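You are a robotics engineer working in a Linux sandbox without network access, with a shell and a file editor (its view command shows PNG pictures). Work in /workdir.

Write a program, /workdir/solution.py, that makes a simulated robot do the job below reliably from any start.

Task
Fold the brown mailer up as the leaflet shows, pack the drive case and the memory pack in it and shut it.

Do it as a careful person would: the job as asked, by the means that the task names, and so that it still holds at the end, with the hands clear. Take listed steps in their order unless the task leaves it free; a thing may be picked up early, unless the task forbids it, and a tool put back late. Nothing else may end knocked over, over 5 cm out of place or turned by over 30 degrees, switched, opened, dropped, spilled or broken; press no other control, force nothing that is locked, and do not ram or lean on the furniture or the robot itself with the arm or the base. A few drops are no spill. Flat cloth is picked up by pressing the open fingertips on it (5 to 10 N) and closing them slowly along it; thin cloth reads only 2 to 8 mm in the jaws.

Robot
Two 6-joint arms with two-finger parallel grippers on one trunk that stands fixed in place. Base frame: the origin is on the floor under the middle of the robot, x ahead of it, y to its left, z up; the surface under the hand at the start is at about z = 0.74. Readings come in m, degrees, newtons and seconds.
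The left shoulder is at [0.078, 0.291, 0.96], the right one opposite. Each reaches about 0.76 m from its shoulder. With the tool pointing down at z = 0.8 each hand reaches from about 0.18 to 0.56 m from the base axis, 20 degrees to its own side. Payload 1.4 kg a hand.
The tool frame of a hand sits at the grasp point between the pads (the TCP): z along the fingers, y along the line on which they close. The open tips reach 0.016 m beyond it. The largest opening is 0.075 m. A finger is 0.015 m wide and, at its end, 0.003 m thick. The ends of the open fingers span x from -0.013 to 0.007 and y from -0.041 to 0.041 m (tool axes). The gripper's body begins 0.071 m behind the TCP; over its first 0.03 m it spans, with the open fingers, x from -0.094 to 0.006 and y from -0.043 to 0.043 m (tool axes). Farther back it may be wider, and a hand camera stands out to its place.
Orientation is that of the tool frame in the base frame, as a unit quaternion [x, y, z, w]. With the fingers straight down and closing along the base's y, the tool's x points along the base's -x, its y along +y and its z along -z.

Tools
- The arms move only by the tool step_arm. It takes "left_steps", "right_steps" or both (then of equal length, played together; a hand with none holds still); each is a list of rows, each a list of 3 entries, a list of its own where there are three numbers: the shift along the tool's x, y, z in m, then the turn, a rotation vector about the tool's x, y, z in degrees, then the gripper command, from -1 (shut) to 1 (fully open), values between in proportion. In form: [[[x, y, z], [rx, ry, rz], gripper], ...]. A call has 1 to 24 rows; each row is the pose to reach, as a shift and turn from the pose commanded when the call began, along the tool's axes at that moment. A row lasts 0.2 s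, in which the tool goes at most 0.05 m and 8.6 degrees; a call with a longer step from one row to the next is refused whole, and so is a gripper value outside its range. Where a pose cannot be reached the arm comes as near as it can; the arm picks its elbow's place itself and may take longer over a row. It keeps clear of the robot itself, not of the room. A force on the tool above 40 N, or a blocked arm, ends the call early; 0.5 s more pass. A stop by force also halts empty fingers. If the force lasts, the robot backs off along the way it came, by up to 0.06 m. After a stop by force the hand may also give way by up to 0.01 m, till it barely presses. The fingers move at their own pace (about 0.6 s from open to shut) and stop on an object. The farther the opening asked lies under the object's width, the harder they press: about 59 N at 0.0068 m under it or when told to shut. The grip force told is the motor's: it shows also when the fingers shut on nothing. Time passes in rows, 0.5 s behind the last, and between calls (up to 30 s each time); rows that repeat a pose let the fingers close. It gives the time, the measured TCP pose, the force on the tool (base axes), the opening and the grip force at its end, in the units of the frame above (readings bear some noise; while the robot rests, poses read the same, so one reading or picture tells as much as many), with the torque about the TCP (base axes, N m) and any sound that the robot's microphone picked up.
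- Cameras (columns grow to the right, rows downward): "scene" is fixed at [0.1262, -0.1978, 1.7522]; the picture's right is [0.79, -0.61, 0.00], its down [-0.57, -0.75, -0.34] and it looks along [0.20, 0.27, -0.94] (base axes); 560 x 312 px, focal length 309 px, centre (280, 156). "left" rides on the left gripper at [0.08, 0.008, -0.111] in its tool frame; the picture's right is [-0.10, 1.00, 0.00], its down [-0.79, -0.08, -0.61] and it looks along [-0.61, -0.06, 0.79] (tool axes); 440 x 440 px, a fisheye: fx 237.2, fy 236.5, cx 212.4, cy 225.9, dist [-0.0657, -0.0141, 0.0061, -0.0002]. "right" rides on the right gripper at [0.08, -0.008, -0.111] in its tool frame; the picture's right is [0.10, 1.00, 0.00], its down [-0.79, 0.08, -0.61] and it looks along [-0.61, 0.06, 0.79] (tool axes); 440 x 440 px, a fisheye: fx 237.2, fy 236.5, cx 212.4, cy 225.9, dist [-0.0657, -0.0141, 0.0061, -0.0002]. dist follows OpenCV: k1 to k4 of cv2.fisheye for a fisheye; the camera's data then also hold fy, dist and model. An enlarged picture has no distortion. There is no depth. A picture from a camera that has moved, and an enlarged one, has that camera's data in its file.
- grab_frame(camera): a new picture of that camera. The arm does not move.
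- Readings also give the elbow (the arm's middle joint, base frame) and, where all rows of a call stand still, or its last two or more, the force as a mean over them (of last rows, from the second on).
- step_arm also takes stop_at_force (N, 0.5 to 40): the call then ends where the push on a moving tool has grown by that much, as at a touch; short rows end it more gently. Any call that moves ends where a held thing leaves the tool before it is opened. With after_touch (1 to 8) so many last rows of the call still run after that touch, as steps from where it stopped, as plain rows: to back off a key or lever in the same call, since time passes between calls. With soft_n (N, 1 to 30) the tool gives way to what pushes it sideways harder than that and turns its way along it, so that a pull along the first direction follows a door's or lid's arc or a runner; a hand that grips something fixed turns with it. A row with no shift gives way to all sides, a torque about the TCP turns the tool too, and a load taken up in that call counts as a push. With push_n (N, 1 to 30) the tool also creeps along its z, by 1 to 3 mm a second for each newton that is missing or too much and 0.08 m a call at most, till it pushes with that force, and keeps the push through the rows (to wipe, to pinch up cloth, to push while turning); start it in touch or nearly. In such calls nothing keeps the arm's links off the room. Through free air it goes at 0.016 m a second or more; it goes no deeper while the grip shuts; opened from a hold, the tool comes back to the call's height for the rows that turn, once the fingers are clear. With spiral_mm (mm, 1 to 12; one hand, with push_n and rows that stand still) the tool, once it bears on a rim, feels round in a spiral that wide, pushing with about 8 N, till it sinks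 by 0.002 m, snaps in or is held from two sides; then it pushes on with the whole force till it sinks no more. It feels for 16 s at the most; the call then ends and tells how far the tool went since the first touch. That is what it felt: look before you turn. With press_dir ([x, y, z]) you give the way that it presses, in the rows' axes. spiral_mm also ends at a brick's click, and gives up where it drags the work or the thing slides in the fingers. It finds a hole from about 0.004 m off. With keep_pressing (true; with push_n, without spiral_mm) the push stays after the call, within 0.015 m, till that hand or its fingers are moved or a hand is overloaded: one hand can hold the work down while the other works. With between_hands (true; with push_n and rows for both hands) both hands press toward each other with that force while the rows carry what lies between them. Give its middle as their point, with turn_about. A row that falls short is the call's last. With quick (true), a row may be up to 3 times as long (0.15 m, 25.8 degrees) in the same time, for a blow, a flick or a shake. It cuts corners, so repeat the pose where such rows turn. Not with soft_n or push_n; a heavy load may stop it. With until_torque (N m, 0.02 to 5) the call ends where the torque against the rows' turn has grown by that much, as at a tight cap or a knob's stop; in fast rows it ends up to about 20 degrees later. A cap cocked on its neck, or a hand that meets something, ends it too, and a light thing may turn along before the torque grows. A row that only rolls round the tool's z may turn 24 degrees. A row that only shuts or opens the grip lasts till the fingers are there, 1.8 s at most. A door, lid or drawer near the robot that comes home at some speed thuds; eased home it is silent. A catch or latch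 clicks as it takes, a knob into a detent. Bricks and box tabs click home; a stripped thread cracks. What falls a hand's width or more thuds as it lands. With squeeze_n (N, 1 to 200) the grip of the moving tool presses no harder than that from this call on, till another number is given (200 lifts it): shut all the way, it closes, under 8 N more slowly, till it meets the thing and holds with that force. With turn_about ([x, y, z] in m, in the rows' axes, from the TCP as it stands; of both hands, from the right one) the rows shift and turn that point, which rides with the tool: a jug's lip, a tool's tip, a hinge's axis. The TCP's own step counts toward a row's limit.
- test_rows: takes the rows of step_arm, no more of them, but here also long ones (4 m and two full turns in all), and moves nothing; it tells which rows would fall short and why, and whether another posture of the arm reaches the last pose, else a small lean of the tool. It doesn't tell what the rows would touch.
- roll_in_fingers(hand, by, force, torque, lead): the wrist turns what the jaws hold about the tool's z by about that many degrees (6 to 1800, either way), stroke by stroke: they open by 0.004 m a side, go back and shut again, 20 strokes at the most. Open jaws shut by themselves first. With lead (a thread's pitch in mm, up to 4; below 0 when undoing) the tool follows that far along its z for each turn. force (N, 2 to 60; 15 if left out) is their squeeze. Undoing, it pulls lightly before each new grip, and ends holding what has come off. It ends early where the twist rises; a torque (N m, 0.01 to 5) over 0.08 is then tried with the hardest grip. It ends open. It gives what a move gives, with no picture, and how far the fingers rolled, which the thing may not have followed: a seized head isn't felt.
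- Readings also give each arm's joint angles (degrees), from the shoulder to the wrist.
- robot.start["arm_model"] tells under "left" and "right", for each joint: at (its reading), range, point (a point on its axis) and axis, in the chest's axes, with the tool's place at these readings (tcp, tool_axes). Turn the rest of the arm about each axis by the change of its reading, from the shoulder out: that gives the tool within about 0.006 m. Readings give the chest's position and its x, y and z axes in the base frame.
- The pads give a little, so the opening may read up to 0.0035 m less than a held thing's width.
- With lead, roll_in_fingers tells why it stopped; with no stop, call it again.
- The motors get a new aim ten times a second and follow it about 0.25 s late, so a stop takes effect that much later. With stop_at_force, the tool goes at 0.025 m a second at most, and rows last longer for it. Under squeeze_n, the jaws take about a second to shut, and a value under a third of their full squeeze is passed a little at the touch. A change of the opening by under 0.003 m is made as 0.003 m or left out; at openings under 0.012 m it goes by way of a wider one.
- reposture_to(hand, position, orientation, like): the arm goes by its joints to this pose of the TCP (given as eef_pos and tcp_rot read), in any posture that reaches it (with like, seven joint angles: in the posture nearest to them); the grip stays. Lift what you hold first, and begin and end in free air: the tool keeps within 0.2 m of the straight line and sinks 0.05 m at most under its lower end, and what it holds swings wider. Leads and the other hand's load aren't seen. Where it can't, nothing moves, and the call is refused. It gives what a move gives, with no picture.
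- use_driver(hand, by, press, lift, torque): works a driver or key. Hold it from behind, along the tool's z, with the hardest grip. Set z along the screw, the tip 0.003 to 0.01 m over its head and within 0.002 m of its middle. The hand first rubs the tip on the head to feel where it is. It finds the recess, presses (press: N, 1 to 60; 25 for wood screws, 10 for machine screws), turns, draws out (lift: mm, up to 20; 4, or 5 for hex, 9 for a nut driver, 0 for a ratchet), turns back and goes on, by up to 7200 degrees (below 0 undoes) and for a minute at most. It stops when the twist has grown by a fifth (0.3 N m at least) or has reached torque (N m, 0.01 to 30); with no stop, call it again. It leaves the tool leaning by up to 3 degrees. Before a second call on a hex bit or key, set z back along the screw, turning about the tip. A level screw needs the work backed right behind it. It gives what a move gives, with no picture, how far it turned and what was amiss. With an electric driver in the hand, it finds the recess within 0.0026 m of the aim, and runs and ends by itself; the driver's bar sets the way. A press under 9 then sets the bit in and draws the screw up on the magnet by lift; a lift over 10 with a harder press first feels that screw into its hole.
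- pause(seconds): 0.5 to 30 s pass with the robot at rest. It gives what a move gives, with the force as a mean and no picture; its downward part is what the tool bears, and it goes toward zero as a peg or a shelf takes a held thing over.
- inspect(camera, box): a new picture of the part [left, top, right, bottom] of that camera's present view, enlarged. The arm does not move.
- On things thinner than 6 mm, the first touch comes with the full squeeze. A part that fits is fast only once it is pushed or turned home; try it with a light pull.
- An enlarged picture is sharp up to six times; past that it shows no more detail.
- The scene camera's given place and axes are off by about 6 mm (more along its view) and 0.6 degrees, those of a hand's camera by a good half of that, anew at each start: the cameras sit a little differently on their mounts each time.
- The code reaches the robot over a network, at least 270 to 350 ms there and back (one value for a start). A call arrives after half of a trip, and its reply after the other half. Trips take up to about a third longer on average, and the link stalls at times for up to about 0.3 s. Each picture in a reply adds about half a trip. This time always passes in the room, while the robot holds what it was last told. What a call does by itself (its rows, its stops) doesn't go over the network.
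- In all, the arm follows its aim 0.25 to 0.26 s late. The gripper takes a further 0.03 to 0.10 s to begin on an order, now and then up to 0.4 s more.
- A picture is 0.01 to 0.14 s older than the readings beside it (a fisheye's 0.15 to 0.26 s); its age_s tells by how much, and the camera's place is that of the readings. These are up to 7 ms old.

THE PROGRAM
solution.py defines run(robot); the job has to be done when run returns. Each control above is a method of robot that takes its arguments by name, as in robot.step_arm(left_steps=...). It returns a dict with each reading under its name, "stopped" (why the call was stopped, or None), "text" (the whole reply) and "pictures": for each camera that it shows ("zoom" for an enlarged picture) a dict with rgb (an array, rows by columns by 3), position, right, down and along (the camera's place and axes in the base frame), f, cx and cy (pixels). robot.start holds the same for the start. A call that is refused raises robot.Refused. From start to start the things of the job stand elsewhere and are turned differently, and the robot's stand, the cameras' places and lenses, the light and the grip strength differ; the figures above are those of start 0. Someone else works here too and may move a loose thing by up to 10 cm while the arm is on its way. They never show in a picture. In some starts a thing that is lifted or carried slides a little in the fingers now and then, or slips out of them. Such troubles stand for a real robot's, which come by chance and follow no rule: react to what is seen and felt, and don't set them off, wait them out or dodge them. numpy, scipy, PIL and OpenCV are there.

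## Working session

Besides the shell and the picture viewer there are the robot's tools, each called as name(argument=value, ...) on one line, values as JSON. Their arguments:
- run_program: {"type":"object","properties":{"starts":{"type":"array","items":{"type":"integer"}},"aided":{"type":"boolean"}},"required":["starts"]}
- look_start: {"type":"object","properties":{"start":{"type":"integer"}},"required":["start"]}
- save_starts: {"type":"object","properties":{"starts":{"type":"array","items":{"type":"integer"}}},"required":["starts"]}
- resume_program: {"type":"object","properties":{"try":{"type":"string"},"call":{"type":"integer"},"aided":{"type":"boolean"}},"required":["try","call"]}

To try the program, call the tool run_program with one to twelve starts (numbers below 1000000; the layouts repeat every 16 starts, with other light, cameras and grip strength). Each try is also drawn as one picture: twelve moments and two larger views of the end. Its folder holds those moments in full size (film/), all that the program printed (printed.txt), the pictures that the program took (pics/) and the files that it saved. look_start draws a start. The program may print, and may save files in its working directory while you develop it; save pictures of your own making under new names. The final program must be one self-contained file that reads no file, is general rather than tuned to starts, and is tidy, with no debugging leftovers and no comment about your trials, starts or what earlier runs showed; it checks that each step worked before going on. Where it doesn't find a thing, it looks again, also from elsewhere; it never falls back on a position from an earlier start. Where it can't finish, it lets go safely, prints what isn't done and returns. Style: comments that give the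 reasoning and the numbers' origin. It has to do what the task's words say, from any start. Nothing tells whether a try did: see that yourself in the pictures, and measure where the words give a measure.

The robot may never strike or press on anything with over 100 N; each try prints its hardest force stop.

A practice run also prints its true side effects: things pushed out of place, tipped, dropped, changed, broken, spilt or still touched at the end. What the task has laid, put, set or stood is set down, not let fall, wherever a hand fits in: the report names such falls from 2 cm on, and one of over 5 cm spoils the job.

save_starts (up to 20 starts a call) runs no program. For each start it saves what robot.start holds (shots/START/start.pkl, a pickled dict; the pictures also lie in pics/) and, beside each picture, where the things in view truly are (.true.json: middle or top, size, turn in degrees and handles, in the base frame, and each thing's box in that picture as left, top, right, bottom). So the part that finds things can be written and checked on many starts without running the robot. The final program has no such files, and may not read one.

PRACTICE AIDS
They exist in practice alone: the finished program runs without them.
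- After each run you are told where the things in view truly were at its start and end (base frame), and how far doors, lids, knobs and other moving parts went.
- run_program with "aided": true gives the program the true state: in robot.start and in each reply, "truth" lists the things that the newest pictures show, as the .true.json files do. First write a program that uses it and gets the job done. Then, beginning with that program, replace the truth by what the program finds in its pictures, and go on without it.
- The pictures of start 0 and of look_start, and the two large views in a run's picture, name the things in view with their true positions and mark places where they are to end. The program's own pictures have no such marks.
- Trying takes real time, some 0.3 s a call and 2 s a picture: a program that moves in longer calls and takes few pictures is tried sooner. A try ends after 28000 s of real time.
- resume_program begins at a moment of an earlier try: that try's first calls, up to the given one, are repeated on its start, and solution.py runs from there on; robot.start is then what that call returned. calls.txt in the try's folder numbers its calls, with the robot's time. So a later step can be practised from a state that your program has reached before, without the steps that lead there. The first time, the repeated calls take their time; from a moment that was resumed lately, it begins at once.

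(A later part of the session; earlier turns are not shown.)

```bash
cd /workdir && wc -l dev/src/*.py && cat dev/build.sh
```

```text
   139 dev/src/10_geom.py
   152 dev/src/20_arm.py
   104 dev/src/30_view.py
   199 dev/src/40_mailer.py
   136 dev/src/44_survey.py
   117 dev/src/46_fit.py
   154 dev/src/50_rig.py
   117 dev/src/55_free.py
   102 dev/src/60_calib.py
   117 dev/src/70_work.py
   246 dev/src/72_walls.py
   177 dev/src/74_sides.py
   171 dev/src/77_pack.py
   208 dev/src/78_lid.py
    13 dev/src/80_run.py
  2152 total
#!/bin/bash
# build.sh experiment.py [state.pkl]
cd /workdir
cat dev/src/[1-8]*.py dev/devutil.py > solution.py
if [ -n "$2" ]; then echo "STATE='$(base64 -w0 $2)'" >> solution.py; fi
cat $1 >> solution.py
python3 -m py_compile solution.py
```

```bash
cd /workdir && cat dev/src/10_geom.py dev/src/20_arm.py dev/src/30_view.py
```

```text
import re

import cv2
import numpy as np
from scipy.ndimage import map_coordinates
from scipy.spatial import cKDTree
from scipy.spatial.transform import Rotation

# Lengths are in mm throughout; metres appear only where the robot is spoken to.
TABLE = 740.0
X, Y, Z = np.eye(3)


class Failed(Exception):
    """A step could not be made to work."""


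class Slipped(Failed):
    """What a hand carried has left it."""


def require(condition, otherwise):
    if not condition:
        raise Failed(otherwise)


# ------------------------------------------------------------------ geometry

def unit(v):
    v = np.asarray(v, float)
    return v / np.linalg.norm(v, axis=-1, keepdims=True)


def cross(a, b):
    """np.cross without its overhead, which would dominate the arm's kinematics."""
    return a[..., [1, 2, 0]] * b[..., [2, 0, 1]] - a[..., [2, 0, 1]] * b[..., [1, 2, 0]]


def spin(v):
    """Rotation matrix of a rotation vector (radians)."""
    a = np.sqrt(v @ v)
    if a < 1e-12:
        return np.eye(3)
    x, y, z = v / a
    k = np.array([[0, -z, y], [z, 0, -x], [-y, x, 0]])
    return np.eye(3) + np.sin(a) * k + (1 - np.cos(a)) * k @ k


def rot(axis, deg):
    return spin(unit(axis) * np.radians(deg))


def rotvec(R):
    v = np.array([R[2, 1] - R[1, 2], R[0, 2] - R[2, 0], R[1, 0] - R[0, 1]]) / 2
    s, c = np.sqrt(v @ v), (np.trace(R) - 1) / 2
    if c < -0.9:
        return Rotation.from_matrix(R).as_rotvec()
    return v if s < 1e-9 else v * np.arctan2(s, c) / s


def pose(p=(0, 0, 0), R=None):
    T = np.eye(4)
    T[:3, 3] = p
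    if R is not None:
        T[:3, :3] = R
    return T


def twist(d):
    """Pose from a shift and a rotation vector."""
    return pose(d[:3], spin(d[3:]))


def inv(T):
    return pose(-T[:3, :3].T @ T[:3, 3], T[:3, :3].T)


def apply(T, P):
    return np.asarray(P, float) @ T[:3, :3].T + T[:3, 3]


def gap(A, B):
    """Shift and rotation vector, in the outer frame's axes, that take pose A to pose B."""
    return np.r_[B[:3, 3] - A[:3, 3], rotvec(B[:3, :3] @ A[:3, :3].T)]


def blend(A, B, f):
    d = gap(A, B) * f
    return pose(A[:3, 3] + d[:3], spin(d[3:]) @ A[:3, :3])


def apart(A, B):
    """Distance (mm) and angle (degrees) between two poses."""
    d = gap(A, B)
    return np.linalg.norm(d[:3]), np.degrees(np.linalg.norm(d[3:]))


def shifted(T, d):
    return pose(d) @ T


def polar(r, deg):
    return r * np.cos(deg * DEG), r * np.sin(deg * DEG)


def steps(first, last, most):
    """Even steps of at most `most` from after `first` up to `last`."""
    return np.linspace(first, last, max(1, int(np.ceil(abs(last - first) / most))) + 1)[1:]


def grid(*spans, step):
    """Points that fill a box, given as a (low, high) span for each axis."""
    axes = [np.linspace(a, b, int(np.ceil((b - a) / step)) + 1) for a, b in spans]
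    return np.stack(np.meshgrid(*axes), -1).reshape(-1, len(spans))


def on_table(x, y, yaw):
    return pose((x, y, TABLE), rot(Z, yaw))


def place_of(F):
    return np.r_[F[:2, 3], np.degrees(np.arctan2(F[1, 0] - F[0, 1], F[0, 0] + F[1, 1]))]


def wrap(deg, period=360):
    return (deg + period / 2) % period - period / 2


def along_edges(chains, step):
    """Evenly spaced points on polylines, with the direction of the line at each."""
    points, ways = [], []
    for chain in chains:
        for a, b in zip(np.array(chain[:-1], float), np.array(chain[1:], float)):
            n = max(1, int(np.linalg.norm(b - a) / step))
            points += [a + (b - a) * (i + 0.5) / n for i in range(n)]
            ways += [unit(b - a)] * n
    return np.array(points), np.array(ways)


# ------------------------------------------------------------------ the arms

DEG = np.pi / 180
JOINTS = [0, 1, 3, 4, 5, 6]      # the third of the seven listed joints does not exist


class Arm:
    """One arm: the kinematics that its readings follow, and where it truly is.

    The readings come from the motors. The true hand differs from them by what `error` holds:
    the place of the arm's foot (6), the joints' zeros (6), the camera's seat on the hand (6),
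    the joints' sag per N m of weight (6) and their play (6). It is fitted anew at each start.
    """
    FOOT, ZERO, SEAT, SAG, PLAY = (slice(6 * i, 6 * i + 6) for i in range(5))
    # Usual values and spreads of the errors; the seat's are those given for the hand cameras.
    USUAL = np.r_[0, 0, 0, 0, -.7 * DEG, np.zeros(13), np.array([0, .06, .05, .4, .4, 0]) * DEG,
                  np.array([.16, .05, .01, .11, .09, .08]) * DEG]
    SPREAD = np.r_[[12] * 3, np.array([.2, .5, .2, .8, .8, .8, 2.5, 2.5, 2.5]) * DEG,
                   [3.5] * 3, [.3 * DEG] * 3, np.array([.001, .02, .03, .1, .15, .001]) * DEG,
                   [.025 * DEG] * 6]
    # A moving joint trails its command by its friction over its stiffness.
    FRICTION = np.array([.24, .76, .56, .40, .44, .44]) * DEG
    STIFFNESS = np.array([80, 80, 80, 10, 10, 10])                   # N m / rad

    def __init__(self, name, start):
        self.name, self.side = name, 1 if name == "left" else -1
        model, chest = start["arm_model"][name], np.array(start["chest position"])
        self.home = np.radians(model["at"])[JOINTS]
        self.low, self.high = np.radians(model["range"])[JOINTS].T
        self.points = (np.array(model["point"])[JOINTS] + chest) * 1000
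        self.axes = unit(np.array(model["axis"])[JOINTS])
        self.tool = pose((model["tcp"] + chest) * 1000,
                         Rotation.from_matrix(np.array(model["tool_axes"]).T).as_matrix())
        self.mount = inv(self.tool) @ stated_pose(start["pictures"][name])
        self.error = self.USUAL.copy()
        self.q = self.home.copy()           # motor angles as last read
        self.aim = self.home.copy()         # motor angles wanted at the end of the last move
        self.sent = self.home.copy()        # motor angles commanded to get there
        self.way = np.zeros(6)              # the way each joint last went
        self.goal = self.tool.copy()        # true pose wanted at the end of the last move
        self.load = np.zeros(3)             # force (N) with which the hand is meant to press
        self.grip, self.opening = 1.0, start[name + "_opening"] * 1000

    def chain(self, q):
        """Tool pose, joint points and joint axes of the ideal arm."""
        R, t, points, axes = np.eye(3), np.zeros(3), np.empty((6, 3)), np.empty((6, 3))
        for i in range(6):
            points[i], axes[i] = R @ self.points[i] + t, R @ self.axes[i]
            R = R @ spin(self.axes[i] * (q[i] - self.home[i]))
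            t = points[i] - R @ self.points[i]
        return pose(t, R) @ self.tool, points, axes

    def jacobian(self, q):
        T, points, axes = self.chain(q)
        return T, np.vstack([cross(axes, T[:3, 3] - points).T, axes.T])

    def weight_torques(self, q):
        """N m on each joint from point masses (kg) for upper arm, forearm, wrist and hand."""
        T, points, axes = self.chain(q)
        masses = (((points[1] + points[2]) / 2, 1.2, 2), ((points[2] + points[3]) / 2, 0.9, 3),
                  (points[4], 0.45, 4), (apply(T, (-40, 0, -110)), 0.9, 6))
        torque = np.zeros(6)
        for at, kg, n in masses:
            torque[:n] -= 9.81e-3 * kg * cross(axes[:n], at - points[:n])[:, 2]
        return torque

    def bend(self, q, way, error, torque=None):
        """How far the links are from the motors' angles."""
        torque = self.weight_torques(q) if torque is None else torque
        # Play is taken up behind the motion in the big joints, by the hand's weight in the wrist.
        slack = np.r_[-way[:3], np.tanh(torque[3:] / 0.05)]
        return error[self.ZERO] + error[self.SAG] * torque + error[self.PLAY] * slack

    @staticmethod
    def foot(error):
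        middle = pose((400, 0, TABLE))      # turned about the work, so shifts and turns decouple
        return middle @ twist(error[Arm.FOOT]) @ inv(middle)

    def true_pose(self, q=None, way=None, error=None, torque=None):
        q, way = self.q if q is None else q, self.way if way is None else way
        error = self.error if error is None else error
        return self.foot(error) @ self.chain(q + self.bend(q, way, error, torque))[0]

    def camera_seat(self, error=None):
        return self.mount @ twist((self.error if error is None else error)[self.SEAT])

    def ideal_angles(self, T, q, margin=0.0):
        """Angles near q that put the ideal arm at T, and by how much (about mm) it misses."""
        weight = np.array([1, 1, 1, 200, 200, 200])
        for _ in range(40):
            now, J = self.jacobian(q)
            miss, J = gap(now, T) * weight, J * weight[:, None]
            step = np.linalg.solve(J.T @ J + 20 * np.eye(6), J.T @ miss)
            new = np.clip(q + step * min(1, 0.35 / (np.abs(step).max() + 1e-12)),
                          self.low + margin, self.high - margin)
            done, q = np.abs(new - q).max() < 2e-5, new
            if done:
                break
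        return q, np.linalg.norm(miss)

    def angles_for(self, T, q, way=None):
        """Motor angles near q that truly put the hand at T, and the miss."""
        way = self.way if way is None else way
        links, miss = self.ideal_angles(inv(self.foot(self.error)) @ T, q, -0.2)
        q = links - self.bend(links, way, self.error)
        inside = np.clip(q, self.low + DEG, self.high - DEG)
        return inside, miss + 200 * np.abs(inside - q).max()

    def read(self, reply):
        """Motor angles from the rounded joint and pose readings together."""
        q = np.radians(reply[self.name + "_joint angles"])[JOINTS]
        T = pose(np.array(reply[self.name + "_eef_pos"]) * 1000,
                 Rotation.from_quat(reply[self.name + "_tcp_rot"]).as_matrix())
        now, J = self.jacobian(q)
        weight = 1 / np.array([.15, .15, .15, 6e-4, 6e-4, 6e-4])
        J = J * weight[:, None]
        self.q = q + np.linalg.solve(J.T @ J + np.eye(6) / (.03 * DEG) ** 2,
                                     J.T @ (gap(now, T) * weight))
        self.opening = reply[self.name + "_opening"] * 1000
        self.force = np.array(reply[self.name + "_ft_force"])
        self.torque = np.array(reply[self.name + "_ft_torque"])

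    def command_for(self, T, load):
        """Motor command that brings the hand to T next, pressing with `load` (N) at the tips.

        Each joint is led by its friction in the way it has to go, so that it does not trail.
        """
        q, miss = self.angles_for(T, self.aim)
        turn = q - self.aim
        way = np.where(np.abs(turn) > 0.04 * DEG, np.sign(turn), self.way)
        q = q + self.error[self.PLAY] * np.r_[(way - self.way)[:3], 0, 0, 0]
        self.aim, self.way, self.goal, self.load = q, way, T, np.asarray(load, float)
        return q + 0.85 * self.FRICTION * way + self.give(q, self.load), miss

    def loaded_pose(self):
        """The true pose, with the sag from what the hand now presses on."""
        pushed = self.jacobian(self.q)[1].T @ np.r_[self.force / 1000, self.torque]
        return self.true_pose(torque=self.weight_torques(self.q) + pushed)

    def tip(self):
        return apply(self.true_pose(), (0, 0, TIP))

    def tip_error(self):
        return self.tip() - apply(self.goal, (0, 0, TIP))

    def give(self, q, load):
        """Turn of the soft joints under a force (N) at the fingertips, and a torque (N m) if given."""
        T, points, axes = self.chain(q)
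        levers = np.c_[cross(axes, apply(T, (0, 0, TIP)) - points) / 1000, axes]
        return levers[:, :len(load)] @ load / self.STIFFNESS


# ------------------------------------------------------------------ pictures

TIP = 16.0      # the fingertips end this far beyond the tool's origin


def stated_pose(picture):
    axes = np.array([picture["right"], picture["down"], picture["along"]], float).T
    return pose(np.array(picture["position"]) * 1000, Rotation.from_matrix(axes).as_matrix())


class View:
    """A picture with its lens and the best known pose of its camera."""

    def __init__(self, picture, camera=None):
        self.lens, self.rgb = picture, np.asarray(picture["rgb"])
        self.camera = stated_pose(picture) if camera is None else camera
        smooth = cv2.GaussianBlur(self.rgb.astype(np.float32), (0, 0), 0.6)
        self.light = smooth.sum(2)
        self.red = smooth[..., 0] - smooth[..., 1]      # above zero on card, below on the mat
        # Colours are judged against the green mat, which cancels each camera's cast. In log red
        # and log blue over green, grey things then read (0.33, 0.2) and the card (0.5, -0.08).
        tint = np.log((smooth[..., ::2] + 4) / (smooth[..., 1:2] + 4))
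        green = (tint[..., 0] < -0.15) & (tint[..., 1] < -0.08)
        green[0, 0] = True
        r, b = np.moveaxis(tint - (np.median(tint[green], 0) if green.mean() > 0.01 else (-.31, -.24)), 2, 0)
        self.brown, self.mat = r - b, np.hypot(r, b) < 0.13
        self.card = (r > 0.33) & (r - b > 0.4)
        self.grey = (np.hypot(r - 0.33, b - 0.2) < 0.17) & (self.light > 30)
        # Brightness is judged against the mat nearby, as the light is uneven.
        weight, window = np.float32(self.mat + 0.02), (len(r) // 5,) * 2
        level = np.float32(np.where(self.mat, self.light, np.median(self.light[green])))
        self.bright = self.light > 1.25 * cv2.blur(level * weight, window) / cv2.blur(weight, window)
        self.open = np.ones(r.shape, bool)              # where the robot does not hide the room

    def project(self, P, camera=None):
        lens = self.lens
        x, y, z = apply(inv(self.camera if camera is None else camera), np.atleast_2d(P)).T
        if "dist" in lens:
            r, k = np.hypot(x, y), lens["dist"]
            a = np.arctan2(r, z)
            a2 = a * a
            s = a * (1 + a2 * (k[0] + a2 * (k[1] + a2 * (k[2] + a2 * k[3])))) / (r + 1e-9)
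        else:
            s = 1 / np.maximum(z, 1e-3)
        return np.c_[lens["cx"] + lens["f"] * x * s, lens["cy"] + lens.get("fy", lens["f"]) * y * s]

    @staticmethod
    def sample(image, uv):
        """Values at picture coordinates, in which a pixel's middle is at 0.5."""
        return map_coordinates(image, [uv[..., 1] - .5, uv[..., 0] - .5], order=1, cval=0)

    def across(self, P, way, out, camera=None):
        """Where edge points appear, and the normal of the edge there on the side of `out`."""
        uv = self.project(P, camera)
        t = self.project(P + way, camera) - uv
        n = unit(np.c_[t[:, 1], -t[:, 0]] + 1e-9)
        return uv, n * np.sign(((self.project(P + out, camera) - uv) * n).sum(1))[:, None]


def strongest_step(profile, allowed, offsets, least):
    """Place of the steepest allowed fall in each profile, sampled every half pixel."""
    fall = profile[:, 4:-8] - profile[:, 8:-4]
    offsets = offsets[6:-6]
    score = np.where(allowed, fall, 0) * (1 - 0.3 * (offsets / offsets[-1]) ** 2)
    rows, k = np.arange(len(fall)), score.argmax(1)
    found = (score[rows, k] > least) & (k > 0) & (k < len(offsets) - 1)
    k = np.clip(k, 1, len(offsets) - 2)
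    a, b, c = fall[rows, k - 1], fall[rows, k], fall[rows, k + 1]
    return offsets[k] + 0.5 * np.clip((a - c) / np.minimum(2 * (a - 2 * b + c), -1e-6), -1, 1), found


def card_edges(view, uv, n, reach):
    """How far along n from uv brown card gives way to green mat, and where it does at all."""
    offsets = np.arange(-reach - 3, reach + 3.01, 0.5)
    at = uv[:, None] + offsets[None, :, None] * n[:, None]
    red = view.sample(view.red, at)
    hue = red / (view.sample(view.light, at) + 60)
    return strongest_step(red, (hue[:, :-12] > 0.02) & (hue[:, 12:] < -0.025), offsets, 10)


def finger_edges(view, uv, n, reach):
    """The same for a dark finger against anything lighter."""
    offsets = np.arange(-reach - 3, reach + 3.01, 0.5)
    light = view.sample(view.light, uv[:, None] + offsets[None, :, None] * n[:, None])
    return strongest_step(-light, light[:, :-12] < 0.75 * light[:, 12:], offsets, 25)


def solve_robust(residual, x, steps, pull, scale, rounds=4):
    """Gauss-Newton that lets residuals far over `scale` go.

    `pull` is the prior as (mean, spread). Returns the solution, its information matrix and
    the residuals.
    """
    mean, spread = pull
    for _ in range(rounds):
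        r = residual(x)
        J = np.array([(residual(x + d) - r) / d.sum() for d in np.diag(steps)]).T
        weighted = J / (scale ** 2 + r ** 2)[:, None]
        info = weighted.T @ J
        x = x - np.linalg.solve(info + np.diag(spread ** -2.0),
                                weighted.T @ r + (x - mean) / spread ** 2)
    return x, info, residual(x)
```

```bash
cd /workdir && cat dev/src/40_mailer.py dev/src/44_survey.py dev/src/46_fit.py
```

```text
# ------------------------------------------------------------------ the mailer

# The mailer's frame lies under the middle of its floor: x toward the lid, y to the left, z up.
# Sizes were measured on rectified pictures of the flat blank.
THICK = 2.8


def mirrored(half):
    return half + [(x, -y) for x, y in reversed(half)]


def make_panels():
    """name: (parent, a point of the crease, the crease's axis, outline in the flat blank)."""
    ear = [(57.3, 90), (57.3, 135.8), (61.2, 139.8), (97, 139.8), (111.2, 114.8), (112.7, 90)]
    panels = {
        "floor": (None, None, -Y, mirrored([(-54, 93), (54, 93)])),
        "front": ("floor", (-54, 0), Y, mirrored(
            [(-104, 1), (-105.5, 5.5), (-109.5, 9.5), (-115, 11), (-115, 90.2), (-54, 90.2)])),
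        "back": ("floor", (54, 0), -Y, mirrored([(54, 90.2), (115.2, 90.2)])),
        "lid": ("back", (115.2, 0), -Y, mirrored([(115.2, 82.3), (219.5, 82.3)])),
        "flap": ("lid", (219.5, 0), -Y, mirrored(
            [(219.5, 77.3), (252, 77.3), (260, 75.7), (267.6, 70.5), (272, 63.3), (273.7, 55.5)])),
    }
    for s in (1, -1):
        for name, parent, y, outline in (
                ("front ear", "front", 90, [(-x, y) for x, y in reversed(ear)]),
                ("back ear", "back", 90, ear),
                ("outer", "floor", 93, [(-55.4, 93), (-55.4, 154.4), (55.4, 154.4), (55.4, 93)]),
                ("top", ("outer", s), 154.2, [(-51.3, 154.2), (-51, 161), (51, 161), (51.3, 154.2)]),
                ("inner", ("top", s), 161, [(-51, 161), (-48.2, 219.8), (48.2, 219.8), (51, 161)]),
                ("wing", "lid", 82, [(118, 82), (119, 90.5), (123, 99.6), (128.4, 107.4),
                                     (136.9, 116.1), (148.6, 125.4), (162, 133.7), (194.3, 133.7),
                                     (212.7, 82)])):
            panels[name, s] = (parent, (0, s * y), s * X, [(x, s * y) for x, y in outline[::s]])
    return panels


PANELS = make_panels()


class Mailer:
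    """Where the mailer lies and how far each crease is folded (degrees; 90 in the shut box)."""

    def __init__(self, place):
        self.place = np.array(place, float)         # x, y, and the turn about z in degrees
        self.fold = dict.fromkeys(PANELS, 0.0)
        self.pivot = -54.0      # the floor's own "fold" is its tilt about the line x = pivot

    @property
    def frame(self):
        return on_table(*self.place)

    def hand(self, side, at, heading, lean=0.0, toward=0.0, point=(0, 0, TIP), roll=0.0):
        """As hand(), in the mailer's frame and with the tool's `point` at `at`.

        The figures are those for the left side; on the right (side -1) all is mirrored.
        """
        T = pose(np.multiply(at, (1, side, 1)), rot(-Y, roll)) @ hand(0 * Z, side * heading, lean, side * toward)
        return self.frame @ T @ pose(TIP * Z - np.multiply(point, (1, side, 1)))

    def panel_poses(self, changes=None, frame=None):
        """For each panel, the pose that takes points of the flat blank to where they are now."""
        fold = {**self.fold, **(changes or {})}
        poses, base = {}, self.frame if frame is None else frame
        for name, (parent, at, axis, _) in PANELS.items():
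            R = spin(axis * fold[name] * DEG)
            at = np.array([*at, THICK / 2]) if parent else self.pivot * X
            poses[name] = poses.get(parent, base) @ pose(at - R @ at, R)
        return poses

    def points(self):
        """Points all over the card as it stands."""
        return np.concatenate([apply(T, SHEETS[name]) for name, T in self.panel_poses().items()])


def sheet_points(outline, step=7.0):
    corners = np.float32(outline)
    filling = [p for p in grid(*zip(corners.min(0), corners.max(0)), step=step)
               if cv2.pointPolygonTest(corners, tuple(map(float, p)), False) > 0]
    P = np.array([*filling, *along_edges([outline + outline[:1]], step)[0]])
    return np.c_[P, np.full(len(P), THICK / 2)]


SHEETS = {name: sheet_points(panel[3]) for name, panel in PANELS.items()}


def rim_samples(step=4.0):
    """Points on the flat blank's rim, the way the rim runs there, and its outward normal."""
    solids = [np.float32(p[3]) for p in PANELS.values()]
    points, ways = along_edges([p[3] + p[3][:1] for p in PANELS.values()], step)
    out = np.c_[-ways[:, 1], ways[:, 0]]
    free = [all(cv2.pointPolygonTest(s, tuple(p + n * d), False) < 0 for s in solids for d in (1, 4))
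            for p, n in zip(points, out)]
    return tuple(np.c_[a[free], np.zeros(sum(free))] for a in (points, ways, out))


RIM = rim_samples()
POSE_STEPS = np.r_[[1e-2] * 3, [1e-4] * 3]


def rim_targets(view, camera, reach):
    """Rim points of the flat blank, seen from `camera` in its frame, and the edges found."""
    P, way, out = RIM
    turned_away = ((camera[:3, 3] - P) * out).sum(1) < 0    # then the upper corner is the outline
    P = P + np.outer(turned_away * THICK, Z)
    uv, n = view.across(P, way, out, camera)
    shift, found = card_edges(view, uv, n, reach)
    return P[found], n[found], ((uv * n).sum(1) + shift)[found]


def camera_from_blank(view, camera, reaches=(24, 16, 10, 6, 4, 3, 3)):
    """The camera's pose in the flat blank's frame, its information matrix, and the fit's count."""
    info, count = np.zeros((6, 6)), 0
    for reach in reaches:
        P, n, target = rim_targets(view, camera, reach)
        if len(P) < 30:
            return camera, info, 0
        x, info, r = solve_robust(
            lambda x: (view.project(P, camera @ twist(x)) * n).sum(1) - target, np.zeros(6),
            POSE_STEPS, (np.zeros(6), np.r_[[8] * 3, [4 * DEG] * 3]), max(0.5, reach / 6), 3)
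        camera, count = camera @ twist(x), int((np.abs(r) < 0.7).sum())
    return camera, info, count


def finger_outline():
    """Points on the outline of the open fingers, as the hand's own camera sees it (tool frame)."""
    lines = (((6.1, 2.45, 13), (6.1, 6.35, -9), 6, Y), ((6.1, 8.65, -16), (6.1, 20.8, -45), 6, Y),
             ((-13.1, 0, 9), (-35.9, 0, -25), 10, -Y), ((6.1, 0.8, 15.5), (6.1, 1.2, 15.5), 3, Z))
    rows = [(p * (1, s, 1), unit(np.subtract(b, a)) * (1, s, 1), out * (1, s, 1))
            for s in (1, -1) for a, b, n, out in lines for p in np.linspace(a, b, n) + 38.1 * Y]
    return tuple(np.array(column) for column in zip(*rows))


def seat_from_fingers(arm, views):
    """The camera's seat error from pictures of the wide open fingers, with its information."""
    P, way, out = finger_outline()
    x, prior = np.zeros(6), (np.zeros(6), Arm.SPREAD[Arm.SEAT])
    for reach in (12, 6, 3, 2, 2):
        uv, n = views[0].across(P, way, out, arm.mount @ twist(x))
        shifts = np.ma.array([np.ma.array(shift, mask=~found) for shift, found in
                              (finger_edges(view, uv, n, reach) for view in views)])
        shift = np.ma.median(shifts, 0)
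        ok, target = ~np.ma.getmaskarray(shift), (uv * n).sum(1) + shift.filled(0)
        x, info, _ = solve_robust(
            lambda x: ((views[0].project(P, arm.mount @ twist(x)) * n).sum(1) - target)[ok],
            x, POSE_STEPS, prior, max(0.4, reach / 6))
    return x, info


def whitener(info, floor):
    """Matrix that scales a 6-vector by its uncertainty: that of `info`, plus `floor`."""
    cover = np.linalg.inv(info + np.diag(1e-4 / floor ** 2)) + np.diag(floor ** 2)
    return np.linalg.cholesky(np.linalg.inv(cover)).T


def fit_arms(arms, sights, seats, place, place_spread):
    """Fit both arms' errors and the blank's place to sights of the flat blank.

    A sight is (arm, motor angles, ways, camera pose in the blank's frame, information).
    """
    size = len(Arm.USUAL)
    floor = np.r_[[.3] * 3, [.06 * DEG] * 3]        # what the model of the arm leaves unexplained
    rows = [(arm, q, way, arm.weight_torques(q), inv(camera), whitener(info, floor))
            for arm, q, way, camera, info in sights]

    def residual(x):
        errors = {arm: x[3 + i * size:3 + (i + 1) * size] for i, arm in enumerate(arms)}
        to_blank, r = inv(on_table(*x[:3])), []
        for arm, q, way, torque, from_seen, white in rows:
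            e = errors[arm]
            D = from_seen @ to_blank @ arm.true_pose(q, way, e, torque) @ arm.camera_seat(e)
            r.append(white @ gap(np.eye(4), D))
        for arm, (seat, info) in seats.items():
            r.append(whitener(info, floor / 3) @ (errors[arm][Arm.SEAT] - seat))
        return np.concatenate(r) / 3        # so that the robust fit lets go from 3 sigma on

    spread = np.r_[place_spread, np.tile(Arm.SPREAD, len(arms))]
    prior = np.r_[place, np.tile(Arm.USUAL, len(arms))], 3 * spread
    x = np.concatenate([place] + [arm.error for arm in arms])
    for scale in (30, 4, 1):
        x, _, r = solve_robust(lambda x: residual(x) / scale, x, spread / 100,
                               (prior[0], prior[1] * scale), 1, 1 if scale > 1 else 2)
    for i, arm in enumerate(arms):
        arm.error = x[3 + i * size:3 + (i + 1) * size]
    return x[:3], 3 * r


def place_flat(views, place, reaches=(14, 8, 4, 3)):
    """The flat blank's place from calibrated views, and how many rim points bear it out."""
    place = np.array(place, float)
    for reach in reaches:
        seen = [(v, *rim_targets(v, inv(on_table(*place)) @ v.camera, reach)) for v in views]
        place, _, r = solve_robust(
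            lambda x: np.concatenate([(v.project(apply(on_table(*x), P)) * n).sum(1) - target
                                      for v, P, n, target in seen]),
            place, np.full(3, 1e-2), (place, np.array([20, 20, 10.])), max(0.7, reach / 5), 3)
    return place, int((np.abs(r) < 1.5).sum())


# ------------------------------------------------------------------ finding things on the table

class Plan:
    """A top view of a part of the table, `cell` mm to the pixel; rows go with x, columns with y."""

    def __init__(self, middle=(520, 0), half=(440, 680), cell=4.0):
        self.cell, self.corner = cell, np.subtract(middle, half)
        self.shape = tuple(int(2 * h / cell) + 1 for h in half)
        self.xy = self.corner + cell * np.moveaxis(np.indices(self.shape), 0, 2)

    def lay(self, view, image, height=0.0):
        """What `image` of that view shows at this height over the table; zero where it is hidden."""
        P = np.c_[self.xy.reshape(-1, 2), np.full(self.shape, TABLE + height).ravel()]
        return view.sample(np.float32(image) * view.open, view.project(P)).reshape(self.shape)

    def cover(self, outlines, frame=np.eye(4)):
        """The cells inside polygons that are given in `frame`."""
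        mask = np.zeros(self.shape, np.uint8)
        for outline in outlines:
            xy = apply(frame, np.c_[outline, np.zeros(len(outline))])[:, :2]
            cv2.fillPoly(mask, [np.int32(np.round((xy - self.corner)[:, ::-1] / self.cell * 16))], 1, shift=4)
        return mask > 0

    def distance(self, mask):
        """How far each cell is from the mask."""
        return cv2.distanceTransform(np.uint8(~mask), cv2.DIST_L2, 5) * self.cell

    def match(self, evidence, outlines, turns, allowed=True):
        """Where a shape best covers evidence of +1 and is ringed by -1; the score is 1 at best."""
        radius = max(np.hypot(*np.transpose(o)).max() for o in outlines) + 20
        stencil = Plan((0, 0), [np.ceil(radius / self.cell) * self.cell] * 2, self.cell)
        scores = []
        for turn in turns:
            inside = stencil.cover(outlines, on_table(0, 0, turn))
            ring = ~inside & (stencil.distance(inside) < 14)
            template = np.float32(inside / inside.sum() - ring / ring.sum()) / 2
            scores.append(cv2.filter2D(evidence, -1, template, borderType=cv2.BORDER_CONSTANT) * allowed)
        scores = np.array(scores)
        k, i, j = np.nonzero(scores >= scores.max() - 0.015)    # the peak is flat: take its middle
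        places = np.c_[self.xy[i, j], np.asarray(turns)[k]]
        best = places[scores[k, i, j].argmax()]
        off = places - best
        off[:, 2] = wrap(off[:, 2], 180)
        return best + off[np.abs(off).max(1) < 15].mean(0), scores.max()


BLANK = [panel[3] for panel in PANELS.values()]


def rectangle(x0, x1, y0, y1):
    return [(x0, y0), (x1, y0), (x1, y1), (x0, y1)]


def find_blank(views):
    """The flat blank's rough place from the view that shows it best, and the match's score."""
    plan = Plan()
    return max((plan.match(plan.lay(view, 1.0 * view.card - view.mat), BLANK, range(-180, 180, 4))
                for view in views), key=lambda found: found[1])


class Table:
    """Where the mat ends, and where the leaflet stands on it."""

    def __init__(self, views, blank):
        self.plan = plan = Plan()
        votes = sum(plan.lay(view, view.mat) for view in views)
        green = cv2.morphologyEx(np.uint8(votes > 0.7), cv2.MORPH_OPEN, np.ones((5, 5)))
        hull = cv2.convexHull(np.float32(plan.xy[largest_blob(green | plan.cover(BLANK, blank))]))
        self.top = plan.cover([hull[:, 0]])
        self.inside = plan.distance(~self.top)
        # The leaflet is the largest patch of the top in which no camera sees the mat or the blank.
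        covered = self.top & (green == 0) & (plan.distance(plan.cover(BLANK, blank)) > 8)
        leaflet = largest_blob(cv2.morphologyEx(np.uint8(covered), cv2.MORPH_OPEN, np.ones((7, 7))))
        self.leaflet = plan.distance(leaflet)
        columns = np.nonzero(leaflet.any(0))[0][::3]
        foot = plan.xy[leaflet.argmax(0)[columns], columns]
        # Its sheet rises 255 mm while it leans back by 155.
        self.points = np.concatenate([np.c_[foot + (155 * f, 0), np.full(len(foot), TABLE + 255 * f)]
                                      for f in np.linspace(0, 1, 22)])

    def behind(self, view):
        """Where the view has the mat for its background."""
        rim = max(cv2.findContours(np.uint8(self.inside > 6), cv2.RETR_EXTERNAL, cv2.CHAIN_APPROX_NONE)[0], key=len)
        xy, mask = self.plan.xy[rim[:, 0, 1], rim[:, 0, 0]], np.zeros(view.open.shape, np.uint8)
        cv2.fillPoly(mask, [np.int32(view.project(np.c_[xy, np.full(len(xy), TABLE)]).clip(-9e3, 9e3))], 1)
        cv2.fillConvexPoly(mask, cv2.convexHull(np.int32(view.project(self.points).clip(-9e3, 9e3))), 0)
        return mask > 0

    def at(self, image, P):
        """Values of one of the plan's images under the points P."""
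        cells = (np.atleast_2d(P)[:, :2] - self.plan.corner) / self.plan.cell
        return map_coordinates(image, cells.T, order=1)


def largest_blob(mask):
    _, labels, stats, _ = cv2.connectedComponentsWithStats(np.uint8(mask))
    return labels == 1 + np.argmax(np.r_[stats[1:, cv2.CC_STAT_AREA], 0])


class Item:
    """A thing to pack: its size, and its place as x, y and the direction of its long side."""

    def __init__(self, name, size, white, lean):
        self.name, self.size, self.white, self.place = name, np.array(size, float), white, None
        self.lean = lean        # of the fingers along it, so that the hand fits into the mailer
        self.outline = rectangle(*np.outer(size[:2], (-0.5, 0.5)).ravel())

    def points(self):
        a, b, c = self.size
        return apply(on_table(*self.place), grid((-a / 2, a / 2), (-b / 2, b / 2), (0, c), step=16))

    def evidence(self, view):
        """For each pixel, 1 if it can show the item and -1 if it shows mat or card."""
        ground = view.card | view.mat & ~view.bright
        return np.float32(np.where(ground, -1, view.bright == self.white) * (view.light > 30) * view.open)

    def silhouette(self, view, frame):
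        a, b, c = self.size
        uv = view.project(apply(frame, grid((-a / 2, a / 2), (-b / 2, b / 2), (0, c), step=30)))
        hull = cv2.convexHull(np.int32((uv - 0.5).clip(-3000, 3000) * 8))
        return cv2.fillConvexPoly(np.zeros(view.open.shape, np.uint8), hull, 1, shift=3)

    def find(self, view, plan, allowed=True):
        """The item's place in the plan and the match's score, which is 0.7 to 0.9 where it shows well."""
        evidence = self.evidence(view)
        place, score = plan.match(plan.lay(view, evidence, self.size[2] / 2), [self.outline],
                                  np.arange(-90, 90, 1.5 * plan.cell), allowed)
        # The rim's mixed pixels count neither way.
        evidence = np.where(evidence == -1, -1, (view.grey | view.bright) & view.open)
        for step in (2, 1, 0.5):
            for axis in np.eye(3):
                place = max((place + k * step * axis for k in (0, -1, 1, -2, 2)),
                            key=lambda x: (evidence * self.silhouette(view, on_table(*x))).sum())
        return place, score


# ------------------------------------------------------------------ measuring the half-folded mailer

def edge_ring(outline, step=6.0):
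    """A panel's corners with points between them, on both of its faces: (2, n, 3)."""
    ring = [a + (b - a) * f for a, b in zip(np.array(outline, float), np.roll(outline, -1, 0))
            for f in steps(0, 1, step / np.linalg.norm(b - a))]
    return np.array([np.c_[ring, np.full(len(ring), z)] for z in (0, THICK)])


RINGS = {name: edge_ring(panel[3]) for name, panel in PANELS.items()}
RING_ENDS = np.cumsum([ring.shape[1] for ring in RINGS.values()])
RING_NEXT = np.concatenate([np.roll(part, -1) for part in np.split(np.arange(RING_ENDS[-1]), RING_ENDS[:-1])])


class Outline:
    """Fits the mailer's outline to the brown in some views; x is its place and the chosen folds."""

    def __init__(self, box, views, folds, table):
        self.box, self.views, self.folds = box, views, folds
        # The floor and the leaflet's drawings are brown too, so brown counts only against the mat.
        self.evidence = [np.float32(view.open * (view.light > 30) * np.where(view.card, table.behind(view), -1))
                         for view in views]
        self.prior = np.r_[box.place, [box.fold[name] for name in folds]]

    def corners(self, x):
        """Where the panels' rings appear in each view."""
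        poses = self.box.panel_poses(dict(zip(self.folds, x[3:])), on_table(*x[:3]))
        P = np.concatenate([apply(poses[name], ring) for name, ring in RINGS.items()], 1)
        return [view.project(P.reshape(-1, 3)).reshape(2, -1, 2) for view in self.views]

    @staticmethod
    def mask(view, uv):
        mask = np.zeros(view.open.shape, np.uint8)
        for face in np.int32((uv - 0.5).clip(-3000, 3000) * 8):
            for ring in np.split(face, RING_ENDS[:-1]):
                cv2.fillPoly(mask, [ring], 1, shift=3)
        return mask

    def overlap(self, x):
        """Brown pixels inside the outline less the others; unlikely folds cost a little."""
        inside = sum(cv2.sumElems(evidence * self.mask(view, uv))[0]
                     for view, evidence, uv in zip(self.views, self.evidence, self.corners(x)))
        return inside - 3 * np.abs(x - self.prior).sum()

    def search(self, x):
        """Try one number after the other: the place in shrinking steps, a fold once over its whole range."""
        for step in (8, 8, 6, 4, 3, 2):
            for i, axis in enumerate(np.eye(len(x))):
                if i < 3:
                    offsets = np.arange(-2, 3) * step / (1 + (i == 2))
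                else:
                    offsets = np.r_[0, np.arange(-24, 150, 6) - x[i]] if step == 4 else np.arange(-2, 3) * step
                x = max((x + d * axis for d in offsets), key=self.overlap)
        return x

    def search_widely(self):
        """For a mailer that has slipped or been moved: by up to 120 mm and 30 degrees."""
        shifts = grid((-120, 120), (-120, 120), (-60, 60), step=20) * (1, 1, 0.5)
        return self.search(max(self.prior + np.pad(shifts, ((0, 0), (0, len(self.folds)))), key=self.overlap))

    def targets(self, view, evidence, uv, reach):
        """Pieces of the outline for which the picture shows an edge: face, index, normal, place."""
        mask, ahead = self.mask(view, uv), uv[:, RING_NEXT]
        middle, along = (uv + ahead) / 2, (ahead - uv)[0]
        normal = unit(along[:, ::-1] * (1, -1) + 1e-9)
        index = np.tile(np.arange(len(normal)), 2)
        normal = np.r_[normal, -normal]
        face = (middle[:, index] * normal).sum(2).argmax(0)
        at = middle[face, index]
        free = np.all([view.sample(mask, at + d * normal) == 0 for d in (2.5, 5)], 0)
        free &= (view.sample(evidence, at + 4 * normal) != 0) & (np.linalg.norm(along, axis=1)[index] > 1.5)
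        face, index, normal, at = face[free], index[free], normal[free], at[free]
        offsets = np.arange(-reach - 3, reach + 3.01, 0.5)
        line = at[:, None] + offsets[None, :, None] * normal[:, None]
        card, other = (view.sample(np.float32(m & view.open), line) for m in (view.card, ~view.card & (view.light > 90)))
        shift, found = strongest_step(view.sample(view.brown, line), (card[:, :-12] > 0.6) & (other[:, 12:] > 0.6),
                                      offsets, 0.1)
        return face[found], index[found], normal[found], ((at * normal).sum(1) + shift)[found], len(found)

    def refine(self, x):
        """Draw the outline onto the edges. Each picture may shift a little, as its camera may be off.

        Returns x, the uncertainty of each number, and the share of the outline that edges bear out.
        """
        size, count = len(x), 2 * len(self.views)
        spread = np.r_[15, 15, 8, [15] * (size - 3), [0.5] * count]
        x = mean = np.r_[x, np.zeros(count)]

        def shifted_corners(x):
            return [uv + d for uv, d in zip(self.corners(x[:size]), x[size:].reshape(-1, 2))]

        def residual(x):
            return np.concatenate([((uv[face, i] + uv[face, RING_NEXT[i]]) / 2 * normal).sum(1) - target
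                                   for uv, (face, i, normal, target, _) in zip(shifted_corners(x), seen)])

        for reach in (9, 5, 3):
            seen = [self.targets(*each, reach) for each in zip(self.views, self.evidence, shifted_corners(x))]
            x, info, r = solve_robust(residual, x, np.full(len(x), 0.05), (mean, spread), max(1, reach / 4), 3)
        self.seen, self.shifts = seen, x[size:]  # dbg
        sigma = np.sqrt(np.diag(np.linalg.inv(info + np.diag(spread ** -2.0))))
        return x[:size], sigma[:size], (np.abs(r) < 2).sum() / (20 + sum(part[-1] for part in seen))


def fit_mailer(box, views, folds, table):
    """Set the mailer's place and the named folds from pictures; returns the folds' uncertainties."""
    outline = Outline(box, views, folds, table)
    fits = [outline.refine(outline.search(outline.prior))]
    if fits[0][2] < 0.6:        # of a right outline, 0.7 to 0.95 is borne out
        fits += [outline.refine(outline.prior), outline.refine(outline.search_widely())]
    x, sigma, share = max(fits, key=lambda fit: fit[2])
    box.quality = (round(share, 2), sigma)  # dbg
    require(share > 0.3, "the mailer was not recognised")
    box.place = x[:3]
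    box.fold.update(zip(folds, x[3:]))
    return dict(zip(folds, sigma[3:]))
```

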